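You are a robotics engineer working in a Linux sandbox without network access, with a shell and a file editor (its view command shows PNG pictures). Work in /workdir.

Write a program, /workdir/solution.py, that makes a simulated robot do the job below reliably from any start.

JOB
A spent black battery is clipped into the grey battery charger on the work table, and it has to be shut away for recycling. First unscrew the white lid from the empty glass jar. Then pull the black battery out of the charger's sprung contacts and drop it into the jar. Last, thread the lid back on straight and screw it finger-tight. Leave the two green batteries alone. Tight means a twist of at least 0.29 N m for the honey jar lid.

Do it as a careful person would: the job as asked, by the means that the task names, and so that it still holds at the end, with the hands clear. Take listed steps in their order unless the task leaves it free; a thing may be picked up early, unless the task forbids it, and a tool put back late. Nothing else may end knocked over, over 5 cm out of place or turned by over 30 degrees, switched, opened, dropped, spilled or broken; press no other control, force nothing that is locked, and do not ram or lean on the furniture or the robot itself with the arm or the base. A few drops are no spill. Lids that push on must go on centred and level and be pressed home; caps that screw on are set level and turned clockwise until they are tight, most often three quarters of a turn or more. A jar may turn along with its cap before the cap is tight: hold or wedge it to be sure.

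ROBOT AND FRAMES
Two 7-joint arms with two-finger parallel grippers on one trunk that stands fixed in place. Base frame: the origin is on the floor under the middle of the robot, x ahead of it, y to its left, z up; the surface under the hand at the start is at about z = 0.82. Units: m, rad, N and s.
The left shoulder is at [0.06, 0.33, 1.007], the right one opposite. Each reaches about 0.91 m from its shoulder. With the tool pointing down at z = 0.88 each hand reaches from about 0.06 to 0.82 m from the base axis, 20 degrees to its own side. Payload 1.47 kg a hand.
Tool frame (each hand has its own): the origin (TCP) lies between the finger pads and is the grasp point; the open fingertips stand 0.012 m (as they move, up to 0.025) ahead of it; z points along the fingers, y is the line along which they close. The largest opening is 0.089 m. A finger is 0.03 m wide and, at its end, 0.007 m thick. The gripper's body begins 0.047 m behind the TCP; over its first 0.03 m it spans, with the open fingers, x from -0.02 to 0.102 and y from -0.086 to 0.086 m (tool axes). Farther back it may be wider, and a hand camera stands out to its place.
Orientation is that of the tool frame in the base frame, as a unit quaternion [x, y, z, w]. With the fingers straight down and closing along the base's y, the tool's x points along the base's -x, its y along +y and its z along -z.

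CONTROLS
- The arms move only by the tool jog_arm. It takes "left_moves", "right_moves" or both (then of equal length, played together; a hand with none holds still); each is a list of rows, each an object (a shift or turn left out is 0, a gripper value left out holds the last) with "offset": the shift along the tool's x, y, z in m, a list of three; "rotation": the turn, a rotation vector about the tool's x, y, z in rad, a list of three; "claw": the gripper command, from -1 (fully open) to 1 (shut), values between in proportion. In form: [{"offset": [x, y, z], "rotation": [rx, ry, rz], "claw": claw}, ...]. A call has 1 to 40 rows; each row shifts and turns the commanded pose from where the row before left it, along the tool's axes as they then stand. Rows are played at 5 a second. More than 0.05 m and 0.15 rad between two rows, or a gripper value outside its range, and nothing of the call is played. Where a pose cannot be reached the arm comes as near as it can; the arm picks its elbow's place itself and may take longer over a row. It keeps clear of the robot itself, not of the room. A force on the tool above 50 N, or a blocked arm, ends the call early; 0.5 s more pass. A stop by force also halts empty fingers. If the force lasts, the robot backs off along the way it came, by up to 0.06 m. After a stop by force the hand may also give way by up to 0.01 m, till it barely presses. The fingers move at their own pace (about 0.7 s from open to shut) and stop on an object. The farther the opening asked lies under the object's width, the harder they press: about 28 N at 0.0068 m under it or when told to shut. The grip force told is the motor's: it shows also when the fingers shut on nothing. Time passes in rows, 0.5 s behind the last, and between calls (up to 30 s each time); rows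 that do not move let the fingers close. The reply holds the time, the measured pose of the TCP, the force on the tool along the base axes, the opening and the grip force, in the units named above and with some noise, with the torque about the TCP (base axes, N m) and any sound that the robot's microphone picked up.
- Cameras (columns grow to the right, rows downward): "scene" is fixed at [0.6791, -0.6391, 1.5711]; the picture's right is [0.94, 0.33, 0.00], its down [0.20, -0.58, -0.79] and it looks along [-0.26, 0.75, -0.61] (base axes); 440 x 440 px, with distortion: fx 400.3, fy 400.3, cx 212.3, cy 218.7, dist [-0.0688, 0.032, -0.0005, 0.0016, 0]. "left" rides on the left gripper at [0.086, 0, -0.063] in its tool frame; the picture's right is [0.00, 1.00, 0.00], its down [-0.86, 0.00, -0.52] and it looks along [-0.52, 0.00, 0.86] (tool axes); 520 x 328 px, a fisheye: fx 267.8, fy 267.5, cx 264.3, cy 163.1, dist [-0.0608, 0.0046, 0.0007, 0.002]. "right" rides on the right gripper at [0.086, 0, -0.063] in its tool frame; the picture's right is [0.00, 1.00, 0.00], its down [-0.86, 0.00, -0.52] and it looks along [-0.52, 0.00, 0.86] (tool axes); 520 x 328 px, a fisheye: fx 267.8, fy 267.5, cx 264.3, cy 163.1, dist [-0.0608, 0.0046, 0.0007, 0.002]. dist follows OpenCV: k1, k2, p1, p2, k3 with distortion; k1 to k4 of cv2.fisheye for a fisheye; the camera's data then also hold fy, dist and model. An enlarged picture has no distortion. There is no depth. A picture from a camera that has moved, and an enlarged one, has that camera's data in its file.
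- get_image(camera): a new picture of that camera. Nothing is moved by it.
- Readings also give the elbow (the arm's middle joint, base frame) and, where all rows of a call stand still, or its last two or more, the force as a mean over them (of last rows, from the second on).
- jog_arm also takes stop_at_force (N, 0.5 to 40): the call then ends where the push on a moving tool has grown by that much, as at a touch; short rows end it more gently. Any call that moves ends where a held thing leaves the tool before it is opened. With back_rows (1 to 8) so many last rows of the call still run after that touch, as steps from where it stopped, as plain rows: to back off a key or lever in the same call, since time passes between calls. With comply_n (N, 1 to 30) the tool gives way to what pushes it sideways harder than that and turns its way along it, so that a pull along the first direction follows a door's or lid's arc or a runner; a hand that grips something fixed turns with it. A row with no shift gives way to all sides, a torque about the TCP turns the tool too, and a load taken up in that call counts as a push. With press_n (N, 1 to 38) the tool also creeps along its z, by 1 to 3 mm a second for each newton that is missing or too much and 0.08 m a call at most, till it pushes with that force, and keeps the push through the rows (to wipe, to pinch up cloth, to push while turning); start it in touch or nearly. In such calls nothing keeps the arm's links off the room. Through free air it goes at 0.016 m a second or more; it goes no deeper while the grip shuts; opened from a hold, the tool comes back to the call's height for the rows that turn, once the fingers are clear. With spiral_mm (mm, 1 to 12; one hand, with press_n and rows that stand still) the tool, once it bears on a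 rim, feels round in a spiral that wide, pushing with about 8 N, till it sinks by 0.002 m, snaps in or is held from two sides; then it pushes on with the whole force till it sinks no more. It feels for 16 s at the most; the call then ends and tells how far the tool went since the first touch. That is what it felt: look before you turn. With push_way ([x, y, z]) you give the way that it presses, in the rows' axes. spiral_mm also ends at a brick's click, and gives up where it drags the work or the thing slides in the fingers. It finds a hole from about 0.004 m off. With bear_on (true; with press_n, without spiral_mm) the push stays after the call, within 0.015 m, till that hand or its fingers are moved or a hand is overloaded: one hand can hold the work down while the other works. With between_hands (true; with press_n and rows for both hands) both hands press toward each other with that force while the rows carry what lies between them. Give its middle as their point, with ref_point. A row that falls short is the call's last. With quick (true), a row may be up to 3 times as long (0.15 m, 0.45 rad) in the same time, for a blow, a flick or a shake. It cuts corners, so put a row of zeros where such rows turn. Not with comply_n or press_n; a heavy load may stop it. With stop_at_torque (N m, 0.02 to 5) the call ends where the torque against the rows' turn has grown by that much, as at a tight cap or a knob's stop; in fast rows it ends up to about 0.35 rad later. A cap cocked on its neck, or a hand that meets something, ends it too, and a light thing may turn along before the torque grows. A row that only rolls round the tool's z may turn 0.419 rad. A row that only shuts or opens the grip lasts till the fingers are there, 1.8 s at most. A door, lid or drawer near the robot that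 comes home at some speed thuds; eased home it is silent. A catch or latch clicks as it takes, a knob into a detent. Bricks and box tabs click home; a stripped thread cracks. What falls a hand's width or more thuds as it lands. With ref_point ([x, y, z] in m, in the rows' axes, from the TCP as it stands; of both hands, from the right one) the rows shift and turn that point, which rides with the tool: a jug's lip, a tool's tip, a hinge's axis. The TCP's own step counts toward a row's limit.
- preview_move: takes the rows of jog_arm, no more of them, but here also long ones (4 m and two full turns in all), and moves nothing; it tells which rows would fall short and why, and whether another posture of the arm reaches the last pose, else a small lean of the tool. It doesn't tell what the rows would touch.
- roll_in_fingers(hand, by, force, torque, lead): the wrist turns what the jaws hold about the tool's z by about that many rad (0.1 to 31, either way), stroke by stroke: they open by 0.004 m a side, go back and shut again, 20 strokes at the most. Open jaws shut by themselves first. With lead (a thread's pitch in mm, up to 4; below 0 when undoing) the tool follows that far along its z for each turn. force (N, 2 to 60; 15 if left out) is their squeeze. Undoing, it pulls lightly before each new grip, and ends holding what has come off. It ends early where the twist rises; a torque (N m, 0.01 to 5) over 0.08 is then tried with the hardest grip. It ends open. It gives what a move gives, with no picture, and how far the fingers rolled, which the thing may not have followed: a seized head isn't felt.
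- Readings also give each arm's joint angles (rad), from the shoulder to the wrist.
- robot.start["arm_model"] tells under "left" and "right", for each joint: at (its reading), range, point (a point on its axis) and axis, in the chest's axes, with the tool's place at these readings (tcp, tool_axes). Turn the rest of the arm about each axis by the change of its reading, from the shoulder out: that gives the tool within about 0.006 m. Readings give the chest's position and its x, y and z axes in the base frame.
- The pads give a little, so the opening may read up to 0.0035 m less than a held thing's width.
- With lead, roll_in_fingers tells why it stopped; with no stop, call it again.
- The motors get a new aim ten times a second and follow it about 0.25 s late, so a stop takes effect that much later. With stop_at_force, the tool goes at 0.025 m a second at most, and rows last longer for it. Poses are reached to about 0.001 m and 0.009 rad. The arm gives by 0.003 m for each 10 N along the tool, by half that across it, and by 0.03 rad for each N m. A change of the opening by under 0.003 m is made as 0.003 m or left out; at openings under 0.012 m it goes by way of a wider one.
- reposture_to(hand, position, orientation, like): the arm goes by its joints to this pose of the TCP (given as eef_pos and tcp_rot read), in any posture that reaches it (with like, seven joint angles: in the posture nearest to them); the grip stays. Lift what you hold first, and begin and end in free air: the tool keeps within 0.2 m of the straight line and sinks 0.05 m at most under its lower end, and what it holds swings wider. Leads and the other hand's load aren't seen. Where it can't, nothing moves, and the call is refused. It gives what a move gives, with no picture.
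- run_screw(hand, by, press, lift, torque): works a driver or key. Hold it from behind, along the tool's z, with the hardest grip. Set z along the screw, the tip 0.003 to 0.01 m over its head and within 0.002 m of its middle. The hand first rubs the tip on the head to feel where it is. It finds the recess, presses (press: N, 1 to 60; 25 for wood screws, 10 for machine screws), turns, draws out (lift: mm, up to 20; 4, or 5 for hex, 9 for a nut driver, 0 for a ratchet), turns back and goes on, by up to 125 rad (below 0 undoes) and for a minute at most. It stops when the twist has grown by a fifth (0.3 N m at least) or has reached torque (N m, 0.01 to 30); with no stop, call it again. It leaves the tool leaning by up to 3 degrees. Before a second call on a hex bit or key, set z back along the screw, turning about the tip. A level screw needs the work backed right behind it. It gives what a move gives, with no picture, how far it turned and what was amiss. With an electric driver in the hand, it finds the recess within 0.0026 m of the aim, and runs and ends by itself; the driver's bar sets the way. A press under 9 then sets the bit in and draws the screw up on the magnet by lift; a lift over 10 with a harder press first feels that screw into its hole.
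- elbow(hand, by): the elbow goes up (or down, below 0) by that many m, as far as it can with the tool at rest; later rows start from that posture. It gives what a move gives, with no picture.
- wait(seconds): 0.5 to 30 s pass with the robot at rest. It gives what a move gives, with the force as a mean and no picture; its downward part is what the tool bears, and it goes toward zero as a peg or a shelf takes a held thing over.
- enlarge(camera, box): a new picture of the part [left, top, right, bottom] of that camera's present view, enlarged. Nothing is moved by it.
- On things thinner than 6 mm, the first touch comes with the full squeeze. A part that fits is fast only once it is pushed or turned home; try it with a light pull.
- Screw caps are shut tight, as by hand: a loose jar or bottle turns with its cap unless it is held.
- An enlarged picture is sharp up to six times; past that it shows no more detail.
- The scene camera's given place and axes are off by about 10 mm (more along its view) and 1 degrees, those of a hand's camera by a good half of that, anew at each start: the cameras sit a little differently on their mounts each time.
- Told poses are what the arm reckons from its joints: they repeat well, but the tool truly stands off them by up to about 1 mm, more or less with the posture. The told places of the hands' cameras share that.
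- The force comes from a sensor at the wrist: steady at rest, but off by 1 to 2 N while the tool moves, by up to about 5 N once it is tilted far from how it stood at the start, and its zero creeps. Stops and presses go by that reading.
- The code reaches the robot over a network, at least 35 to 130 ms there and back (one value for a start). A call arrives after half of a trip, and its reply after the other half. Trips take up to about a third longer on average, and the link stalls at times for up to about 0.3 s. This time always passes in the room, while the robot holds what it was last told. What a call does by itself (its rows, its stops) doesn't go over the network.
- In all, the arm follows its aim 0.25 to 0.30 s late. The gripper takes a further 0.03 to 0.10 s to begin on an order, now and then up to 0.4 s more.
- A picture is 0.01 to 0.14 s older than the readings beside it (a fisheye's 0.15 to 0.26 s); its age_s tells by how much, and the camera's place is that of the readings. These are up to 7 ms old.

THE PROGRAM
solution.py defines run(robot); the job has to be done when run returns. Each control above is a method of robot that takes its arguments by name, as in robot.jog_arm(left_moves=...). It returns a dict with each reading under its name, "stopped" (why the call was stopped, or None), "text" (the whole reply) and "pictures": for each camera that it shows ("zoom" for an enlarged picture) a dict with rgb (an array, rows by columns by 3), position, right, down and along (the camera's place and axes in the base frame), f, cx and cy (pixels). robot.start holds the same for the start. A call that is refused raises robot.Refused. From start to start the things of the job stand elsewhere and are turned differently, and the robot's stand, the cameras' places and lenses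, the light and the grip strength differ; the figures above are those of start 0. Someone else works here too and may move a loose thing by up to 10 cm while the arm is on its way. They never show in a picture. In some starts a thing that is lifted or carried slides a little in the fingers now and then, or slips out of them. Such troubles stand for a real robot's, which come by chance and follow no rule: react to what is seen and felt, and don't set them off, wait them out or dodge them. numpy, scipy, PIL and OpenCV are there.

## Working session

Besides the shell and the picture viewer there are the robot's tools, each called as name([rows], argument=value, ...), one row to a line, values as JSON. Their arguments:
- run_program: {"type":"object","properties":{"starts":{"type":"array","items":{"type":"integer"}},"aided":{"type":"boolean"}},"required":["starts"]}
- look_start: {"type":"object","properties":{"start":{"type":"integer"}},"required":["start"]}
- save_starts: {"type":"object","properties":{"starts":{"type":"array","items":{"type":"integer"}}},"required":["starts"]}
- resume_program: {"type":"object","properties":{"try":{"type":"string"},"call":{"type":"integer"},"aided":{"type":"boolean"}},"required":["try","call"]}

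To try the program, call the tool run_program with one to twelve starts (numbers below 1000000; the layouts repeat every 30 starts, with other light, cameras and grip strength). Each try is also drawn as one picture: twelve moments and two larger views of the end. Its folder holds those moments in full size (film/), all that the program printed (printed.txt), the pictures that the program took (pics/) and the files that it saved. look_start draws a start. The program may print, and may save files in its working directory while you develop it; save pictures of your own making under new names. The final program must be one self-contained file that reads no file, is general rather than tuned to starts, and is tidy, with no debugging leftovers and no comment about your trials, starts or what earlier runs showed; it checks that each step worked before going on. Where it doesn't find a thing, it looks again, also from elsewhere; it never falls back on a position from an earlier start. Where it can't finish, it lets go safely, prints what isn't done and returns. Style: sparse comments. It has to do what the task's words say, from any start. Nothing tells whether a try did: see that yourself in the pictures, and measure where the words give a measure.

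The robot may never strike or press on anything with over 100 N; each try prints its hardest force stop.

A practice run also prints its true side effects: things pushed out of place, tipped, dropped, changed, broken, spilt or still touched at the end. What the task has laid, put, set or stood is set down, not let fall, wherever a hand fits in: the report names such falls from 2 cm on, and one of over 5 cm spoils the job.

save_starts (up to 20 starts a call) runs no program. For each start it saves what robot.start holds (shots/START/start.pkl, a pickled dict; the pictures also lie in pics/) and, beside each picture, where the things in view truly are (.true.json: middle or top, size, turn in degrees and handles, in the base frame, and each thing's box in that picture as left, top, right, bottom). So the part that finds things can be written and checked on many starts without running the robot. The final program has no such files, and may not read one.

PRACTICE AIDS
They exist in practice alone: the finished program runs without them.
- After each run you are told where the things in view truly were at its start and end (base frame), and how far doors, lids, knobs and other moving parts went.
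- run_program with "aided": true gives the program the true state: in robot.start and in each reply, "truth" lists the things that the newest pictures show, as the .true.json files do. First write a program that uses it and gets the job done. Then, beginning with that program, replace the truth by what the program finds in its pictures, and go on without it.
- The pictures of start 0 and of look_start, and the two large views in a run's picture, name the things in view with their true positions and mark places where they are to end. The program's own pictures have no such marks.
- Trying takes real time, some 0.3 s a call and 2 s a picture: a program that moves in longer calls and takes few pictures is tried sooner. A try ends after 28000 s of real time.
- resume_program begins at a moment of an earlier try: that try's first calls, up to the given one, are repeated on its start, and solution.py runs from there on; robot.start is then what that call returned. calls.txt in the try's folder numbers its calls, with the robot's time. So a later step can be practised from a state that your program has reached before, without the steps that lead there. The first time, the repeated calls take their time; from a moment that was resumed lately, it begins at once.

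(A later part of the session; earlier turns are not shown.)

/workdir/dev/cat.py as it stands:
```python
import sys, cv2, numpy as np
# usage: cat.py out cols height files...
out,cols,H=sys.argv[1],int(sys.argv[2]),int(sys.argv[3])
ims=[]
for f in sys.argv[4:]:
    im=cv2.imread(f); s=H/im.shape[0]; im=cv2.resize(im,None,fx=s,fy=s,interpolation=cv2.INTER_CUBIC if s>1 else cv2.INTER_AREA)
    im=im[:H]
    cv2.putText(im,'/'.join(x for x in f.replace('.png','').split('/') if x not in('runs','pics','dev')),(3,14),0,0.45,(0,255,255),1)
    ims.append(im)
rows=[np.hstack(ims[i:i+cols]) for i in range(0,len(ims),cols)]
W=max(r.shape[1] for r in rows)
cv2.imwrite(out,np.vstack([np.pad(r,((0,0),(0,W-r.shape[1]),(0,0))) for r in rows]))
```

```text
truly, at the end (base frame, m): honey jar middle [0.258, -0.11, 0.874], turned 122.0 degrees; alkaline battery middle [0.715, 0.08, 0.853], turned 90.0 degrees; honey jar lid middle [0.258, -0.11, 0.924], turned 122.0 degrees; expired pool card middle [0.61, 0.16, 0.82], turned -82.0 degrees; front charging bay sprung contact middle [0.735, 0.104, 0.853], slid to -0.0 (shut 0.0, open 0.005); rechargeable battery middle [0.524, 0.05, 0.827], turned -98.0 degrees; expired library card middle [0.5, 0.16, 0.82], turned -100.0 degrees; battery charger middle [0.77, 0.08, 0.839], turned -90.0 degrees; test bay sprung contact middle [0.585, -0.036, 0.851], slid to -0.0 (shut 0.0, open 0.005); back charging bay sprung contact middle [0.79, 0.105, 0.853], slid to -0.0 (shut 0.0, open 0.005); rechargeable battery middle [0.479, 0.05, 0.827], turned -91.0 degrees; battery tester test button middle [0.625, -0.06, 0.847], slid to -0.0 (shut 0.0, open 0.003); battery tester middle [0.62, -0.06, 0.838], turned -90.0 degrees; permit form middle [0.55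, 0.31, 0.82], its own corners [[0.44, 0.377, 0.82], [0.45, 0.229, 0.82], [0.66, 0.244, 0.82], [0.649, 0.391, 0.82]], 100% lying open; shredder bin middle [0.782, 0.3, 0.869], slid to 0.0 (shut 0.0, open 0.1); card shredder middle [0.79, 0.3, 0.912], turned -90.0 degrees
truly, parts that move: card shredder power switch slides from 0 (shut) to 12 (open) mm: 0 at the start, 0 to 0 on the way, 0 at the end; battery tester test button slides from 0 (shut) to 3 (open) mm: -0 at the start, -0 to -0 on the way, -0 at the end; front charging bay sprung contact slides from 0 (shut) to 5 (open) mm: -0 at the start, -0 to -0 on the way, -0 at the end; back charging bay sprung contact slides from 0 (shut) to 5 (open) mm: -0 at the start, -0 to -0 on the way, -0 at the end; test bay sprung contact slides from 0 (shut) to 5 (open) mm: -0 at the start, -0 to -0 on the way, -0 at the end; shredder bin slides from 0 (shut) to 100 (open) mm: 0 at the start, 0 to 0 on the way, 0 at the end
move left [0.3799 0.2997 1.1497] err [-0.1 -0.3 -0.3] None F [-0.2, -0.3, -0.2] T [0.03, -0.02, -0.01] q [0.665, -0.538, -0.38, 1.965, -0.19, 1.679, -2.829]
move right [ 0.3793 -0.3299  1.1506] err [-0.7  0.1  0.6] 0.16 F [0.0, -0.1, -0.4] T [0.03, 0.01, 0.0] q [1.119, -0.726, -0.654, 1.943, -0.426, 1.791, -2.644]
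move left [0.3801 0.2497 1.0504] err [ 0.1 -0.3  0.4] 0.14 F [0.3, -0.4, -0.2] T [0.03, 0.04, -0.01] q [0.339, -0.51, -0.075, 2.276, -0.035, 1.375, -1.292]
move left [0.3807 0.22   1.    ] err [0.7 0.  0. ] 0.43 F [0.4, -0.2, 0.2] T [0.02, 0.04, -0.04] q [0.454, -0.56, -0.473, 2.543, 0.497, 1.126, -1.749]
move right [ 0.3804 -0.4191  1.0007] err [0.4 0.9 0.7] 0.33 F [2.9, 1.5, -1.0] T [-0.28, 0.34, -0.3] q [-0.14, -0.499, 0.269, 2.517, -0.6, 1.241, 1.901]
move left [0.6605 0.0803 1.0503] err [0.5 0.3 0.3] 0.17 F [-0.1, -0.5, 0.2] T [0.05, -0.01, 0.02] q [0.574, 0.288, -0.15, 1.592, -0.188, 0.862, -1.037]
move left [0.6622 0.0797 0.9606] err [-0.6 -0.3 -0.5] 0.24 F [-0.1, 0.0, 0.2] T [0.0, 0.0, 0.0] q [0.567, 0.36, -0.148, 1.749, -0.223, 0.642, -0.979]
move left [0.689  0.0802 0.9073] err [0.1 0.2 0.3] 0.24 F [0.0, 0.4, 0.5] T [-0.04, 0.04, -0.03] q [0.567, 0.504, -0.182, 1.696, -0.18, 0.546, -1.007]
move left [0.6755 0.1503 0.9343] err [-0.4  0.3  0.3] 0.48 F [0.2, -0.2, 0.2] T [0.03, 0.03, 0.02] q [0.468, 0.344, -0.175, 1.868, -0.162, 0.503, -1.129]
move left [0.6256 0.1201 0.9035] err [0.6 0.1 0.5] 0.12 F [0.0, 0.7, 0.7] T [-0.1, 0.04, -0.05] q [0.574, 0.284, -0.201, 2.035, -0.276, 0.426, -0.951]
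move right [ 0.3805 -0.3591  1.0806] err [0.5 0.9 0.6] 0.37 F [-0.1, -0.1, -0.1] T [0.02, -0.02, -0.01] q [-0.044, -0.531, -0.031, 2.206, -0.023, 1.466, 1.501]
move right [ 0.2581 -0.1099  1.0596] err [ 0.1  0.1 -0.4] 0.2 F [0.5, -0.3, -0.1] T [0.04, 0.07, 0.0] q [0.157, -0.733, 0.468, 2.32, 0.309, 1.501, 2.068]
move right [ 0.2576 -0.1097  0.9905] err [-0.4  0.3  0.5] 0.23 F [0.2, -0.7, -0.5] T [0.11, 0.04, 0.0] q [0.173, -0.742, 0.527, 2.513, 0.361, 1.314, 2.056]
move right [ 0.2576 -0.11    0.989 ] err [-0.4  0.  -1. ] 0.34 F [-0.1, -0.3, -0.7] T [0.03, -0.03, 0.0] q [0.503, -0.653, 0.276, 2.527, 0.175, 1.253, 0.934]

start 3: the program ran to its end; ended at 53 s after 59 calls; force stops 0; side effects: none; picture: runs/007_start3/film.png
truly, at the start (base frame, m): honey jar middle [0.499, -0.057, 0.874], turned -54.0 degrees; alkaline battery middle [0.815, 0.03, 0.853], turned 90.0 degrees; honey jar lid middle [0.499, -0.057, 0.924], turned -54.0 degrees; rechargeable battery middle [0.579, 0.0, 0.827], turned -91.0 degrees
truly, at the end (base frame, m): honey jar middle [0.499, -0.057, 0.874], turned -54.0 degrees; alkaline battery middle [0.815, 0.03, 0.853], turned 90.0 degrees; honey jar lid middle [0.499, -0.057, 0.924], turned -54.0 degrees; expired pool card middle [0.71, 0.11, 0.82], turned -82.0 degrees; front charging bay sprung contact middle [0.835, 0.055, 0.853], slid to -0.0 (shut 0.0, open 0.005); rechargeable battery middle [0.624, 0.0, 0.827], turned -98.0 degrees; expired library card middle [0.6, 0.11, 0.82], turned -100.0 degrees; battery charger middle [0.87, 0.03, 0.839], turned -90.0 degrees; test bay sprung contact middle [0.685, -0.086, 0.851], slid to -0.0 (shut 0.0, open 0.005); back charging bay sprung contact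 middle [0.89, 0.055, 0.853], slid to -0.0 (shut 0.0, open 0.005); rechargeable battery middle [0.579, 0.0, 0.827], turned -91.0 degrees; battery tester test button middle [0.725, -0.11, 0.847], slid to -0.0 (shut 0.0, open 0.003); battery tester middle [0.72, -0.11, 0.838], turned -90.0 degrees; permit form middle [0.65, 0.26, 0.82], its own corners [[0.54, 0.327, 0.82], [0.55, 0.179, 0.82], [0.76, 0.194, 0.82], [0.749, 0.341, 0.82]], 100% lying open; shredder bin middle [0.882, 0.25, 0.869], slid to 0.0 (shut 0.0, open 0.1); card shredder middle [0.89, 0.25, 0.912], turned -90.0 degrees
truly, parts that move: test bay sprung contact slides from 0 (shut) to 5 (open) mm: -0 at the start, -0 to -0 on the way, -0 at the end; front charging bay sprung contact slides from 0 (shut) to 5 (open) mm: -0 at the start, -0 to -0 on the way, -0 at the end; battery tester test button slides from 0 (shut) to 3 (open) mm: -0 at the start, -0 to -0 on the way, -0 at the end; back charging bay sprung contact slides from 0 (shut) to 5 (open) mm: -0 at the start, -0 to -0 on the way, -0 at the end; shredder bin slides from 0 (shut) to 100 (open) mm: 0 at the start, 0 to 0 on the way, 0 at the end
move left [0.3803 0.2999 1.1494] err [ 0.3 -0.1 -0.6] None F [-0.2, 0.0, 0.1] T [0.0, -0.04, 0.0] q [0.885, -0.59, -0.51, 1.96, -0.276, 1.707, -2.73]
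move right [ 0.3795 -0.3301  1.1498] err [-0.5 -0.1 -0.2] 0.2 F [0.4, 0.3, 0.1] T [-0.04, 0.07, 0.0] q [1.045, -0.693, -0.628, 1.95, -0.389, 1.766, -2.688]
move left [0.3801 0.2499 1.0499] err [ 0.1 -0.1 -0.1] 0.24 F [-0.1, 0.0, -0.3] T [0.03, -0.01, 0.01] q [0.515, -0.52, -0.209, 2.274, -0.106, 1.382, -1.215]
move left [0.3799 0.2191 1.0008] err [-0.1 -0.9  0.8] 0.33 F [-0.3, 0.2, -0.8] T [-0.09, -0.03, 0.02] q [0.667, -0.644, -0.654, 2.56, 0.372, 1.07, -1.644]
move right [ 0.3801 -0.4205  1.0005] err [ 0.1 -0.5  0.5] 0.15 F [-1.2, 0.6, -0.1] T [-0.08, -0.14, 0.1] q [-0.195, -0.504, 0.316, 2.519, -0.583, 1.23, 1.885]
move left [0.6599 0.0807 1.0501] err [-0.1  0.7  0.1] 0.27 F [-0.4, 0.2, 0.4] T [-0.01, -0.04, -0.01] q [0.777, 0.298, -0.387, 1.602, -0.089, 0.848, -1.098]
move left [0.7616 0.0291 0.9604] err [-1.2 -0.9 -0.7] 0.12 F [-0.2, 0.3, 0.2] T [-0.01, -0.01, -0.01] q [0.644, 0.817, -0.337, 1.059, 0.065, 0.885, -1.145]
move left [0.789  0.03   0.9084] err [ 0.1 -0.   1.4] 0.09 F [-0.4, -0.1, 0.3] T [0.04, -0.05, 0.0] q [0.583, 0.981, -0.307, 0.916, 0.079, 0.857, -1.15]
move left [0.7762 0.0996 0.9336] err [ 0.3 -0.4 -0.4] 0.12 F [-0.4, 0.1, 0.0] T [-0.01, -0.06, 0.0] q [0.541, 0.759, -0.3, 1.234, 0.072, 0.747, -1.251]
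move left [0.725  0.0703 0.9034] err [0.  0.3 0.4] 0.12 F [-0.3, -0.1, -0.2] T [0.02, -0.07, 0.01] q [0.693, 0.658, -0.367, 1.504, 0.058, 0.6, -1.166]
move right [ 0.3804 -0.3598  1.0799] err [ 0.4  0.2 -0.1] 0.24 F [0.1, 0.0, 0.1] T [0.01, 0.01, 0.0] q [-0.093, -0.529, 0.002, 2.206, -0.002, 1.466, 1.478]
move right [ 0.498  -0.056   1.0596] err [-1.   1.  -0.4] 0.26 F [-0.1, 0.0, -0.1] T [0.01, -0.03, 0.0] q [0.14, 0.147, 0.461, 1.614, -0.066, 1.4, 2.178]
move right [ 0.4994 -0.0576  0.9899] err [ 0.4 -0.6 -0.1] 0.11 F [-0.2, 0.1, 0.3] T [-0.02, -0.03, 0.0] q [0.14, 0.161, 0.447, 1.798, -0.073, 1.203, 2.18]
move right [ 0.4985 -0.0565  0.9907] err [-0.5  0.5  0.7] 0.16 F [0.0, 0.1, 0.0] T [-0.02, -0.01, -0.01] q [0.072, 0.164, 0.525, 1.799, -0.091, 1.203, 0.894]

start 4: the program ran to its end; ended at 49 s after 59 calls; force stops 0; side effects: none; picture: runs/007_start4/film.png
truly, at the start (base frame, m): honey jar middle [0.373, 0.026, 0.874], turned -110.0 degrees; alkaline battery middle [0.815, 0.13, 0.853], turned 90.0 degrees; honey jar lid middle [0.373, 0.026, 0.924], turned -110.0 degrees; rechargeable battery middle [0.579, 0.1, 0.827], turned -91.0 degrees; expired library card middle [0.6, 0.21, 0.82], turned -100.0 degrees; rechargeable battery middle [0.624, 0.1, 0.827], turned -98.0 degrees
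truly, at the end (base frame, m): honey jar middle [0.373, 0.026, 0.874], turned -110.0 degrees; alkaline battery middle [0.815, 0.13, 0.853], turned 90.0 degrees; honey jar lid middle [0.373, 0.026, 0.924], turned -110.0 degrees; expired pool card middle [0.71, 0.21, 0.82], turned -82.0 degrees; front charging bay sprung contact middle [0.835, 0.154, 0.853], slid to -0.0 (shut 0.0, open 0.005); rechargeable battery middle [0.624, 0.1, 0.827], turned -98.0 degrees; expired library card middle [0.6, 0.21, 0.82], turned -100.0 degrees; battery charger middle [0.87, 0.13, 0.839], turned -90.0 degrees; test bay sprung contact middle [0.685, 0.014, 0.851], slid to -0.0 (shut 0.0, open 0.005); back charging bay sprung contact middle [0.89, 0.154, 0.853], slid to -0.0 (shut 0.0, open 0.005); rechargeable battery middle [0.579, 0.1, 0.827], turned -91.0 degrees; battery tester test button middle [0.725, -0.01, 0.847], slid to -0.0 (shut 0.0, open 0.003); battery tester middle [0.72, -0.01, 0.838], turned -90.0 degrees; permit form middle [0.65, 0.36, 0.82], its own corners [[0.54, 0.426, 0.82], [0.55, 0.279, 0.82], [0.76, 0.294, 0.82], [0.75, 0.441, 0.82]], 100% lying open; shredder bin middle [0.882, 0.35, 0.869], slid to 0.0 (shut 0.0, open 0.1); card shredder middle [0.89, 0.35, 0.912], turned -90.0 degrees
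truly, parts that move: test bay sprung contact slides from 0 (shut) to 5 (open) mm: -0 at the start, -0 to -0 on the way, -0 at the end; battery tester test button slides from 0 (shut) to 3 (open) mm: -0 at the start, -0 to -0 on the way, -0 at the end; front charging bay sprung contact slides from 0 (shut) to 5 (open) mm: -0 at the start, -0 to -0 on the way, -0 at the end; back charging bay sprung contact slides from 0 (shut) to 5 (open) mm: -0 at the start, -0 to -0 on the way, -0 at the end; card shredder power switch slides from 0 (shut) to 12 (open) mm: 0 at the start, 0 to 0 on the way, 0 at the end; shredder bin slides from 0 (shut) to 100 (open) mm: 0 at the start, 0 to 0 on the way, 0 at the end
move left [0.3798 0.3002 1.1497] err [-0.2  0.2 -0.3] None F [-0.2, -0.5, 0.7] T [0.06, -0.03, 0.01] q [0.969, -0.62, -0.553, 1.955, -0.311, 1.724, -2.69]
move right [ 0.3796 -0.3293  1.1493] err [-0.4  0.7 -0.7] 0.11 F [0.0, 0.5, 0.8] T [-0.07, -0.02, 0.0] q [0.792, -0.597, -0.506, 1.962, -0.278, 1.71, -2.817]
move left [0.3805 0.2504 1.0505] err [0.5 0.4 0.5] 0.36 F [0.3, 0.1, 0.4] T [-0.01, 0.04, 0.0] q [0.607, -0.532, -0.279, 2.272, -0.147, 1.388, -1.176]
move left [0.3793 0.2192 0.9996] err [-0.7 -0.8 -0.4] 0.52 F [-0.1, -1.0, -0.6] T [0.05, 0.0, 0.0] q [0.728, -0.679, -0.705, 2.567, 0.323, 1.051, -1.597]
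move right [ 0.3792 -0.4212  1.0009] err [-0.8 -1.2  0.9] 0.15 F [0.6, 0.2, 1.7] T [0.18, 0.06, -0.09] q [-0.4, -0.559, 0.485, 2.534, -0.49, 1.171, 1.796]
move left [0.6592 0.0777 1.0494] err [-0.8 -2.3 -0.6] 0.35 F [0.1, -0.5, -0.1] T [0.04, 0.01, 0.02] q [0.841, 0.312, -0.459, 1.593, -0.065, 0.857, -1.112]
move left [0.7639 0.1294 0.9624] err [ 1.1 -0.6  1.3] 0.31 F [0.0, -0.5, 0.3] T [0.04, 0.01, 0.02] q [0.599, 0.66, -0.41, 1.344, 0.162, 0.747, -1.346]
move left [0.7887 0.1294 0.9065] err [-0.2 -0.6 -0.5] 0.12 F [0.1, -0.6, -0.4] T [0.06, 0.01, 0.03] q [0.538, 0.806, -0.367, 1.251, 0.188, 0.693, -1.356]
move left [0.7762 0.1997 0.9336] err [ 0.3 -0.3 -0.4] 0.05 F [-0.2, 0.4, -0.1] T [-0.06, -0.04, -0.03] q [0.492, 0.661, -0.394, 1.422, 0.229, 0.66, -1.491]
move left [0.7246 0.17   0.903 ] err [-0.4  0.   0. ] 0.05 F [0.2, -0.4, -0.5] T [0.05, 0.0, 0.02] q [0.618, 0.553, -0.419, 1.696, 0.176, 0.501, -1.403]
move right [ 0.3812 -0.3595  1.0803] err [1.2 0.5 0.3] 0.28 F [0.0, 0.6, 0.6] T [-0.09, -0.01, 0.01] q [-0.276, -0.532, 0.138, 2.203, 0.066, 1.471, 1.41]
move right [0.373  0.0252 1.0593] err [ 0.  -0.8 -0.7] 0.14 F [0.1, 0.1, 0.2] T [-0.03, 0.01, 0.01] q [-0.101, -0.038, 0.932, 1.801, 0.031, 1.361, 2.393]
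move right [0.3724 0.0259 0.9895] err [-0.6 -0.1 -0.5] 0.34 F [-0.1, 0.2, 0.4] T [-0.03, -0.01, 0.01] q [-0.082, -0.002, 0.934, 1.977, -0.002, 1.164, 2.426]
move right [0.3733 0.0275 0.9897] err [ 0.3  1.5 -0.3] 0.23 F [-0.1, 0.4, 0.2] T [-0.08, -0.01, 0.01] q [-0.051, 0.007, 0.904, 1.97, -0.007, 1.168, 1.122]

start 5: the program ran to its end; ended at 49 s after 59 calls; force stops 0; side effects: none; picture: runs/007_start5/film.png
truly, at the start (base frame, m): honey jar middle [0.315, -0.007, 0.874], turned 39.0 degrees; alkaline battery middle [0.765, 0.08, 0.853], turned 90.0 degrees; honey jar lid middle [0.315, -0.007, 0.924], turned 39.0 degrees; rechargeable battery middle [0.529, 0.05, 0.827], turned -91.0 degrees; expired library card middle [0.55, 0.16, 0.82], turned -100.0 degrees; rechargeable battery middle [0.574, 0.05, 0.827], turned -98.0 degrees
truly, at the end (base frame, m): honey jar middle [0.315, -0.007, 0.874], turned 39.0 degrees; alkaline battery middle [0.765, 0.08, 0.853], turned 90.0 degrees; honey jar lid middle [0.315, -0.007, 0.924], turned 39.0 degrees; expired pool card middle [0.66, 0.16, 0.82], turned -82.0 degrees; front charging bay sprung contact middle [0.785, 0.105, 0.853], slid to -0.0 (shut 0.0, open 0.005); rechargeable battery middle [0.574, 0.05, 0.827], turned -98.0 degrees; expired library card middle [0.55, 0.16, 0.82], turned -100.0 degrees; battery charger middle [0.82, 0.08, 0.839], turned -90.0 degrees; back charging bay sprung contact middle [0.84, 0.105, 0.853], slid to -0.0 (shut 0.0, open 0.005); rechargeable battery middle [0.529, 0.05, 0.827], turned -91.0 degrees; battery tester test button middle [0.675, -0.06, 0.847], slid to -0.0 (shut 0.0, open 0.003); battery tester middle [0.67, -0.06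, 0.838], turned -90.0 degrees; permit form middle [0.6, 0.31, 0.82], its own corners [[0.49, 0.377, 0.82], [0.5, 0.229, 0.82], [0.71, 0.244, 0.82], [0.699, 0.391, 0.82]], 100% lying open; shredder bin middle [0.832, 0.3, 0.869], slid to 0.0 (shut 0.0, open 0.1); card shredder middle [0.84, 0.3, 0.912], turned -90.0 degrees; card shredder power switch middle [0.79, 0.326, 1.012], slid to 0.0 (shut 0.0, open 0.012)
truly, parts that move: card shredder power switch slides from 0 (shut) to 12 (open) mm: 0 at the start, 0 to 0 on the way, 0 at the end; battery tester test button slides from 0 (shut) to 3 (open) mm: -0 at the start, -0 to -0 on the way, -0 at the end; test bay sprung contact slides from 0 (shut) to 5 (open) mm: -0 at the start, -0 to -0 on the way, -0 at the end; front charging bay sprung contact slides from 0 (shut) to 5 (open) mm: -0 at the start, -0 to -0 on the way, -0 at the end; back charging bay sprung contact slides from 0 (shut) to 5 (open) mm: -0 at the start, -0 to -0 on the way, -0 at the end; shredder bin slides from 0 (shut) to 100 (open) mm: 0 at the start, 0 to 0 on the way, 0 at the end
move left [0.3793 0.3005 1.1497] err [-0.7  0.5 -0.3] None F [0.2, 0.1, -0.2] T [-0.01, 0.03, -0.01] q [1.058, -0.653, -0.595, 1.951, -0.351, 1.745, -2.642]
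move right [ 0.3791 -0.3298  1.1499] err [-0.9  0.2 -0.1] 0.34 F [-0.2, 0.7, 0.0] T [-0.09, -0.04, 0.0] q [1.014, -0.682, -0.613, 1.955, -0.377, 1.756, -2.705]
move left [0.3804 0.2496 1.0493] err [ 0.4 -0.4 -0.7] 0.26 F [-0.1, -0.2, 0.3] T [0.04, -0.01, 0.01] q [0.674, -0.539, -0.33, 2.272, -0.169, 1.391, -1.154]
move left [0.3805 0.22   1.0002] err [0.5 0.  0.2] 0.27 F [0.7, 2.9, 0.9] T [-0.25, 0.08, -0.07] q [0.806, -0.724, -0.77, 2.567, 0.248, 1.033, -1.539]
move right [ 0.3802 -0.4197  1.0003] err [0.2 0.3 0.3] 0.2 F [0.7, 1.2, 1.4] T [0.05, 0.09, -0.08] q [-0.244, -0.511, 0.36, 2.52, -0.564, 1.218, 1.868]
move left [0.6593 0.0792 1.0491] err [-0.7 -0.8 -0.9] 0.24 F [-0.4, -0.8, 0.8] T [0.09, 0.02, 0.05] q [0.97, 0.339, -0.62, 1.592, 0.023, 0.859, -1.164]
move left [0.7141 0.0802 0.9627] err [1.3 0.2 1.6] 0.26 F [-0.6, -0.1, 1.7] T [0.02, 0.01, 0.01] q [0.815, 0.569, -0.525, 1.517, 0.152, 0.7, -1.246]
move left [0.7391 0.0803 0.907 ] err [ 0.2  0.3 -0. ] 0.12 F [-0.4, 0.1, 1.1] T [-0.01, 0.03, 0.0] q [0.737, 0.707, -0.466, 1.449, 0.194, 0.63, -1.269]
move left [0.7257 0.1486 0.9337] err [-0.2 -1.4 -0.3] 0.22 F [-0.5, -0.3, 1.1] T [0.03, 0.01, 0.02] q [0.714, 0.553, -0.51, 1.627, 0.209, 0.595, -1.389]
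move left [0.6752 0.1215 0.9039] err [0.2 1.5 0.9] 0.31 F [-0.4, 0.3, 1.2] T [-0.02, 0.03, 0.0] q [0.852, 0.473, -0.546, 1.848, 0.138, 0.463, -1.271]
move right [ 0.3805 -0.3595  1.0801] err [0.5 0.5 0.1] 0.23 F [0.3, 0.2, 0.2] T [-0.03, 0.03, 0.01] q [-0.136, -0.532, 0.035, 2.21, 0.014, 1.463, 1.461]
move right [ 0.3161 -0.0067  1.0599] err [ 1.1  0.3 -0.1] 0.2 F [-0.1, -0.3, 0.0] T [0.04, -0.01, 0.0] q [0.051, -0.314, 0.728, 2.005, 0.213, 1.382, 2.286]
move right [ 0.315  -0.0067  0.9903] err [0.  0.3 0.3] 0.23 F [0.1, 0.2, 0.4] T [-0.02, 0.02, 0.0] q [0.059, -0.297, 0.766, 2.19, 0.222, 1.176, 2.29]
move right [ 0.3142 -0.0064  0.9895] err [-0.8  0.6 -0.5] 0.36 F [0.3, 0.4, -0.2] T [-0.05, 0.03, -0.01] q [0.253, -0.257, 0.599, 2.196, 0.155, 1.162, 1.04]

start 8: the program ran to its end; ended at 47 s after 59 calls; force stops 0; side effects: none; picture: runs/007_start8/film.png
truly, at the start (base frame, m): honey jar middle [0.284, 0.123, 0.874], turned 26.0 degrees; alkaline battery middle [0.765, 0.08, 0.853], turned 90.0 degrees; honey jar lid middle [0.284, 0.123, 0.924], turned 26.0 degrees; rechargeable battery middle [0.529, 0.05, 0.827], turned -91.0 degrees; test bay sprung contact middle [0.635, -0.036, 0.851], slid to -0.0 (shut 0.0, open 0.005); rechargeable battery middle [0.574, 0.05, 0.827], turned -98.0 degrees; battery tester test button middle [0.675, -0.06, 0.847], slid to -0.0 (shut 0.0, open 0.003); coloured pencil middle [0.633, -0.17, 0.824], turned 179.0 degrees; battery tester middle [0.67, -0.06, 0.838], turned -90.0 degrees; coloured pencil middle [0.633, -0.21, 0.824], turned 179.0 degrees; expired library card middle [0.55, 0.16, 0.82], turned -100.0 degrees; coloured pencil middle [0.633, -0.25, 0.824], turned 178.0 degrees
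truly, at the end (base frame, m): honey jar middle [0.284, 0.123, 0.874], turned 26.0 degrees; alkaline battery middle [0.765, 0.08, 0.853], turned 90.0 degrees; expired pool card middle [0.66, 0.16, 0.82], turned -82.0 degrees; front charging bay sprung contact middle [0.785, 0.105, 0.853], slid to -0.0 (shut 0.0, open 0.005); honey jar lid middle [0.284, 0.123, 0.924], turned 26.0 degrees; rechargeable battery middle [0.574, 0.05, 0.827], turned -98.0 degrees; expired library card middle [0.55, 0.16, 0.82], turned -100.0 degrees; battery charger middle [0.82, 0.08, 0.839], turned -90.0 degrees; test bay sprung contact middle [0.635, -0.036, 0.851], slid to -0.0 (shut 0.0, open 0.005); back charging bay sprung contact middle [0.84, 0.105, 0.853], slid to -0.0 (shut 0.0, open 0.005); rechargeable battery middle [0.529, 0.05, 0.827], turned -91.0 degrees; battery tester test button middle [0.675, -0.06, 0.847], slid to -0.0 (shut 0.0, open 0.003); battery tester middle [0.67, -0.06, 0.838], turned -90.0 degrees; permit form middle [0.6, 0.31, 0.82], its own corners [[0.49, 0.377, 0.82], [0.5, 0.229, 0.82], [0.71, 0.244, 0.82], [0.699, 0.391, 0.82]], 100% lying open; shredder bin middle [0.832, 0.3, 0.869], slid to 0.0 (shut 0.0, open 0.1); card shredder middle [0.84, 0.3, 0.912], turned -90.0 degrees
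truly, parts that move: test bay sprung contact slides from 0 (shut) to 5 (open) mm: -0 at the start, -0 to -0 on the way, -0 at the end; battery tester test button slides from 0 (shut) to 3 (open) mm: -0 at the start, -0 to -0 on the way, -0 at the end; card shredder power switch slides from 0 (shut) to 12 (open) mm: 0 at the start, 0 to 0 on the way, 0 at the end; front charging bay sprung contact slides from 0 (shut) to 5 (open) mm: -0 at the start, -0 to -0 on the way, -0 at the end; back charging bay sprung contact slides from 0 (shut) to 5 (open) mm: -0 at the start, -0 to -0 on the way, -0 at the end; shredder bin slides from 0 (shut) to 100 (open) mm: 0 at the start, 0 to 0 on the way, 0 at the end
move left [0.3804 0.2999 1.1499] err [ 0.4 -0.1 -0.1] None F [-0.1, -0.2, 0.0] T [0.02, -0.01, 0.01] q [1.201, -0.712, -0.656, 1.941, -0.417, 1.78, -2.562]
move right [ 0.3795 -0.331   1.149 ] err [-0.5 -1.  -1. ] 0.16 F [-0.2, 0.1, -0.4] T [-0.01, -0.03, 0.0] q [0.48, -0.529, -0.323, 1.974, -0.159, 1.672, -2.962]
move left [0.3794 0.25   1.0492] err [-0.6  0.  -0.8] 0.16 F [-0.4, 0.4, 0.0] T [-0.05, -0.04, 0.01] q [0.789, -0.574, -0.414, 2.279, -0.225, 1.398, -1.098]
move left [0.38  0.219 1.   ] err [ 0. -1.  0.] 0.33 F [-0.5, -0.2, -0.4] T [0.0, -0.07, 0.09] q [0.909, -0.794, -0.848, 2.569, 0.14, 1.019, -1.438]
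move right [ 0.3807 -0.4206  1.0009] err [ 0.7 -0.6  0.9] 0.26 F [0.2, 0.7, 0.2] T [-0.04, 0.01, -0.01] q [-0.712, -0.684, 0.745, 2.545, -0.288, 1.094, 1.621]
move left [0.66   0.0803 1.05  ] err [0.  0.3 0. ] 0.15 F [0.6, -0.1, -0.1] T [-0.01, 0.1, 0.0] q [1.107, 0.38, -0.794, 1.59, 0.126, 0.864, -1.225]
move left [0.7133 0.0803 0.9619] err [0.5 0.3 0.8] 0.29 F [0.0, 0.0, -0.1] T [-0.01, -0.01, 0.0] q [0.909, 0.604, -0.654, 1.513, 0.274, 0.716, -1.323]
move left [0.7396 0.0804 0.9081] err [0.7 0.4 1.1] 0.36 F [0.4, 0.1, 0.3] T [-0.04, 0.07, 0.0] q [0.843, 0.752, -0.616, 1.438, 0.347, 0.653, -1.349]
move left [0.7261 0.1496 0.9336] err [ 0.2 -0.4 -0.4] 0.18 F [0.0, 0.1, -0.3] T [-0.03, -0.01, 0.0] q [0.798, 0.585, -0.62, 1.618, 0.325, 0.611, -1.466]
move left [0.675  0.1202 0.9038] err [0.  0.2 0.8] 0.15 F [0.3, 0.0, -0.5] T [0.01, 0.02, 0.01] q [0.977, 0.517, -0.686, 1.84, 0.302, 0.48, -1.382]
move right [ 0.3806 -0.3603  1.0799] err [ 0.6 -0.3 -0.1] 0.41 F [0.0, -0.1, -0.3] T [0.01, 0.0, 0.01] q [-0.557, -0.574, 0.339, 2.206, 0.178, 1.482, 1.279]
move right [0.299  0.0537 1.0643] err [ 15.  -69.3   4.3] 0.24 F [-0.1, -0.4, -0.3] T [0.05, -0.02, 0.01] q [-0.579, -0.574, 1.239, 1.838, 0.543, 1.517, 2.145]
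move right [0.2985 0.056  1.0623] err [ 14.5 -67.   72.3] 0.24 F [-0.2, -0.3, -0.2] T [0.04, -0.03, 0.01] q [-0.583, -0.574, 1.25, 1.838, 0.546, 1.511, 2.149]
move right [0.2973 0.0622 1.0546] err [ 13.3 -60.8  64.6] 66.94 F [-0.2, -0.2, -0.4] T [0.02, -0.03, 0.01] q [-0.59, -0.538, 1.293, 1.838, 0.52, 1.484, 2.049]

start 18: the program ran to its end; ended at 54 s after 59 calls; force stops 0; side effects: none; picture: runs/007_start18/film.png
truly, at the start (base frame, m): honey jar middle [0.534, -0.101, 0.874], turned 102.0 degrees; alkaline battery middle [0.765, 0.08, 0.853], turned 90.0 degrees; honey jar lid middle [0.534, -0.101, 0.924], turned 102.0 degrees; rechargeable battery middle [0.529, 0.05, 0.827], turned -91.0 degrees; expired library card middle [0.55, 0.16, 0.82], turned -100.0 degrees; rechargeable battery middle [0.574, 0.05, 0.827], turned -98.0 degrees; test bay sprung contact middle [0.635, -0.036, 0.851], slid to -0.0 (shut 0.0, open 0.005); coloured pencil middle [0.633, -0.21, 0.824], turned 179.0 degrees; coloured pencil middle [0.633, -0.17, 0.824], turned 179.0 degrees; coloured pencil middle [0.633, -0.25, 0.824], turned 178.0 degrees; expired pool card middle [0.66, 0.16, 0.82], turned -82.0 degrees
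truly, at the end (base frame, m): honey jar middle [0.534, -0.101, 0.874], turned 102.0 degrees; alkaline battery middle [0.765, 0.08, 0.853], turned 90.0 degrees; honey jar lid middle [0.534, -0.101, 0.924], turned 102.0 degrees; expired pool card middle [0.66, 0.16, 0.82], turned -82.0 degrees; front charging bay sprung contact middle [0.785, 0.105, 0.853], slid to -0.0 (shut 0.0, open 0.005); rechargeable battery middle [0.574, 0.05, 0.827], turned -98.0 degrees; expired library card middle [0.55, 0.16, 0.82], turned -100.0 degrees; battery charger middle [0.82, 0.08, 0.839], turned -90.0 degrees; test bay sprung contact middle [0.635, -0.036, 0.851], slid to -0.0 (shut 0.0, open 0.005); back charging bay sprung contact middle [0.84, 0.105, 0.853], slid to -0.0 (shut 0.0, open 0.005); rechargeable battery middle [0.529, 0.05, 0.827], turned -91.0 degrees; battery tester test button middle [0.675, -0.06, 0.847], slid to -0.0 (shut 0.0, open 0.003); battery tester middle [0.67, -0.06, 0.838], turned -90.0 degrees; coloured pencil middle [0.633, -0.17, 0.824], turned 179.0 degrees; permit form middle [0.6, 0.31, 0.82], its own corners [[0.49, 0.377, 0.82], [0.5, 0.229, 0.82], [0.71, 0.244, 0.82], [0.699, 0.391, 0.82]], 100% lying open; coloured pencil middle [0.633, -0.21, 0.824], turned 179.0 degrees
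truly, parts that move: test bay sprung contact slides from 0 (shut) to 5 (open) mm: -0 at the start, -0 to -0 on the way, -0 at the end; card shredder power switch slides from 0 (shut) to 12 (open) mm: 0 at the start, 0 to 0 on the way, 0 at the end; battery tester test button slides from 0 (shut) to 3 (open) mm: -0 at the start, -0 to -0 on the way, -0 at the end; front charging bay sprung contact slides from 0 (shut) to 5 (open) mm: -0 at the start, -0 to -0 on the way, -0 at the end; back charging bay sprung contact slides from 0 (shut) to 5 (open) mm: -0 at the start, -0 to -0 on the way, -0 at the end; shredder bin slides from 0 (shut) to 100 (open) mm: 0 at the start, 0 to 0 on the way, 0 at the end
move left [0.3804 0.2991 1.1498] err [ 0.4 -0.9 -0.2] None F [0.6, -0.1, 0.1] T [0.03, 0.08, 0.0] q [0.614, -0.529, -0.349, 1.967, -0.169, 1.67, -2.845]
move right [ 0.3798 -0.3306  1.1496] err [-0.2 -0.6 -0.4] 0.26 F [0.2, 0.1, 0.0] T [-0.01, 0.03, -0.01] q [1.114, -0.726, -0.656, 1.946, -0.424, 1.785, -2.648]
move left [0.3795 0.2505 1.0513] err [-0.5  0.5  1.3] 0.2 F [0.3, -0.1, 0.3] T [0.01, 0.04, 0.01] q [0.297, -0.513, -0.04, 2.278, -0.023, 1.375, -1.307]
move left [0.3797 0.22   1.0002] err [-0.3  0.   0.2] 0.43 F [0.1, 0.2, -0.2] T [-0.04, 0.01, 0.0] q [0.408, -0.552, -0.442, 2.545, 0.531, 1.143, -1.775]
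move right [ 0.38  -0.42   1.001] err [0. 0. 1.] 0.15 F [0.3, 0.2, 0.0] T [-0.02, 0.02, -0.02] q [-0.145, -0.496, 0.272, 2.513, -0.602, 1.246, 1.901]
move left [0.6595 0.0785 1.0488] err [-0.5 -1.5 -1.2] 0.26 F [-0.4, 0.0, -0.2] T [0.0, -0.08, -0.02] q [0.538, 0.288, -0.103, 1.593, -0.208, 0.864, -1.028]
move left [0.7126 0.0804 0.9622] err [-0.2  0.4  1.1] 0.12 F [0.5, -0.1, -0.1] T [0.03, 0.04, 0.0] q [0.483, 0.51, -0.101, 1.52, -0.192, 0.707, -1.045]
move left [0.7392 0.0802 0.9067] err [ 0.3  0.2 -0.3] 0.22 F [0.7, -0.2, 1.0] T [0.03, 0.15, 0.0] q [0.457, 0.656, -0.094, 1.449, -0.19, 0.628, -1.047]
move left [0.7253 0.1503 0.9346] err [-0.6  0.3  0.6] 0.15 F [0.9, 0.0, 0.1] T [0.02, 0.11, 0.0] q [0.384, 0.496, -0.113, 1.632, -0.136, 0.588, -1.178]
move left [0.6748 0.1197 0.9037] err [-0.2 -0.3  0.7] 0.53 F [0.1, -0.9, 0.4] T [0.11, 0.04, 0.03] q [0.48, 0.417, -0.14, 1.841, -0.209, 0.471, -1.033]
move right [ 0.3805 -0.3599  1.08  ] err [0.5 0.1 0. ] 0.41 F [0.2, -0.1, -0.3] T [0.01, 0.04, 0.0] q [-0.045, -0.534, -0.035, 2.211, -0.019, 1.461, 1.492]
move right [ 0.5345 -0.1028  1.0599] err [ 0.5 -1.8 -0.1] 0.41 F [0.2, 0.1, -0.2] T [-0.01, 0.03, 0.0] q [0.15, 0.171, 0.328, 1.576, -0.052, 1.403, 2.059]
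move right [ 0.5343 -0.1004  0.9899] err [ 0.3  0.6 -0.1] 0.41 F [0.0, 0.1, 0.4] T [0.0, 0.01, 0.01] q [0.159, 0.188, 0.323, 1.752, -0.068, 1.215, 2.073]
move right [ 0.5339 -0.1012  0.9896] err [-0.1 -0.2 -0.4] 0.32 F [0.0, 0.3, -0.1] T [-0.03, 0.0, 0.0] q [0.077, 0.188, 0.412, 1.763, -0.087, 1.204, 0.784]
```

```bash
cd /workdir; cat > dev/a5.py <<'E'
import sys; sys.path.insert(0,'dev')
from lib import *
fs=[]
for s in [0,3]:
    o=pickle.load(open(f'runs/007_start{s}/e5.pkl','rb'))
    h='left' if s==0 else 'right'
    for c in (-1,-0.35,0.45):
        v=o[h,c]; cv2.imwrite(f'dev/f_{s}_{c}.png',v[0]['rgb'][:,:,::-1]); print(s,c,v[0]['f'],v[0]['cx'],v[0]['cy'],v[2])
for s in [0,1,2,3,4,5,8,18]:
    o=pickle.load(open(f'runs/007_start{s}/e5.pkl','rb'))
    for h in ('left','right'):
        c,(p,R),g=o[h,-1,'raw']; print(s,h,np.round(R.T@(c['position']-p),4),np.round(R.T@c['along'],3),c['f'],c['cx'],c['cy'])
E
python3 dev/a5.py; cd dev; python3 cat.py v.png 3 600 f_0_-1.png f_0_-0.35.png f_0_0.45.png f_3_-1.png f_3_-0.35.png f_3_0.45.png
```

```text
0 -1 286.3 260.5 137.1 0.0889
0 -0.35 498.4 260.6 116.6 0.0601
0 0.45 887.2 260.9 44.2 0.0242
3 -1 286.3 260.5 137.1 0.0887
3 -0.35 498.4 260.6 116.6 0.0601
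3 0.45 887.2 260.9 44.2 0.0239
0 left [ 0.0843 -0.0003 -0.064 ] [-0.518  0.001  0.855] 267.8 264.3 163.1
0 right [ 0.0867  0.0012 -0.0628] [-0.518  0.     0.855] 267.8 264.3 163.1
1 left [ 0.0848 -0.0002 -0.0641] [-0.516 -0.001  0.856] 267.8 264.3 163.1
1 right [ 0.0863  0.0013 -0.063 ] [-0.516 -0.     0.857] 267.8 264.3 163.1
2 left [ 0.0848 -0.0001 -0.0644] [-0.517  0.     0.856] 267.8 264.3 163.1
2 right [ 0.0864  0.0014 -0.0632] [-0.517 -0.002  0.856] 267.8 264.3 163.1
3 left [ 0.0843 -0.0001 -0.064 ] [-0.516  0.001  0.856] 267.8 264.3 163.1
3 right [ 0.0864  0.0012 -0.063 ] [-0.517  0.002  0.856] 267.8 264.3 163.1
4 left [ 0.0845 -0.0002 -0.064 ] [-0.519 -0.     0.855] 267.8 264.3 163.1
4 right [ 0.0866  0.0012 -0.0629] [-0.518 -0.     0.856] 267.8 264.3 163.1
5 left [ 0.0846 -0.0001 -0.0642] [-0.516 -0.001  0.857] 267.8 264.3 163.1
5 right [ 0.0864  0.0013 -0.0631] [-0.516 -0.002  0.857] 267.8 264.3 163.1
8 left [ 0.0847  0.0002 -0.0643] [-0.516  0.001  0.856] 267.8 264.3 163.1
8 right [ 0.0864  0.001  -0.0626] [-0.517 -0.     0.856] 267.8 264.3 163.1
18 left [ 0.0844 -0.0003 -0.0641] [-0.516  0.002  0.856] 267.8 264.3 163.1
18 right [ 0.0864  0.001  -0.0629] [-0.517  0.     0.856] 267.8 264.3 163.1
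```

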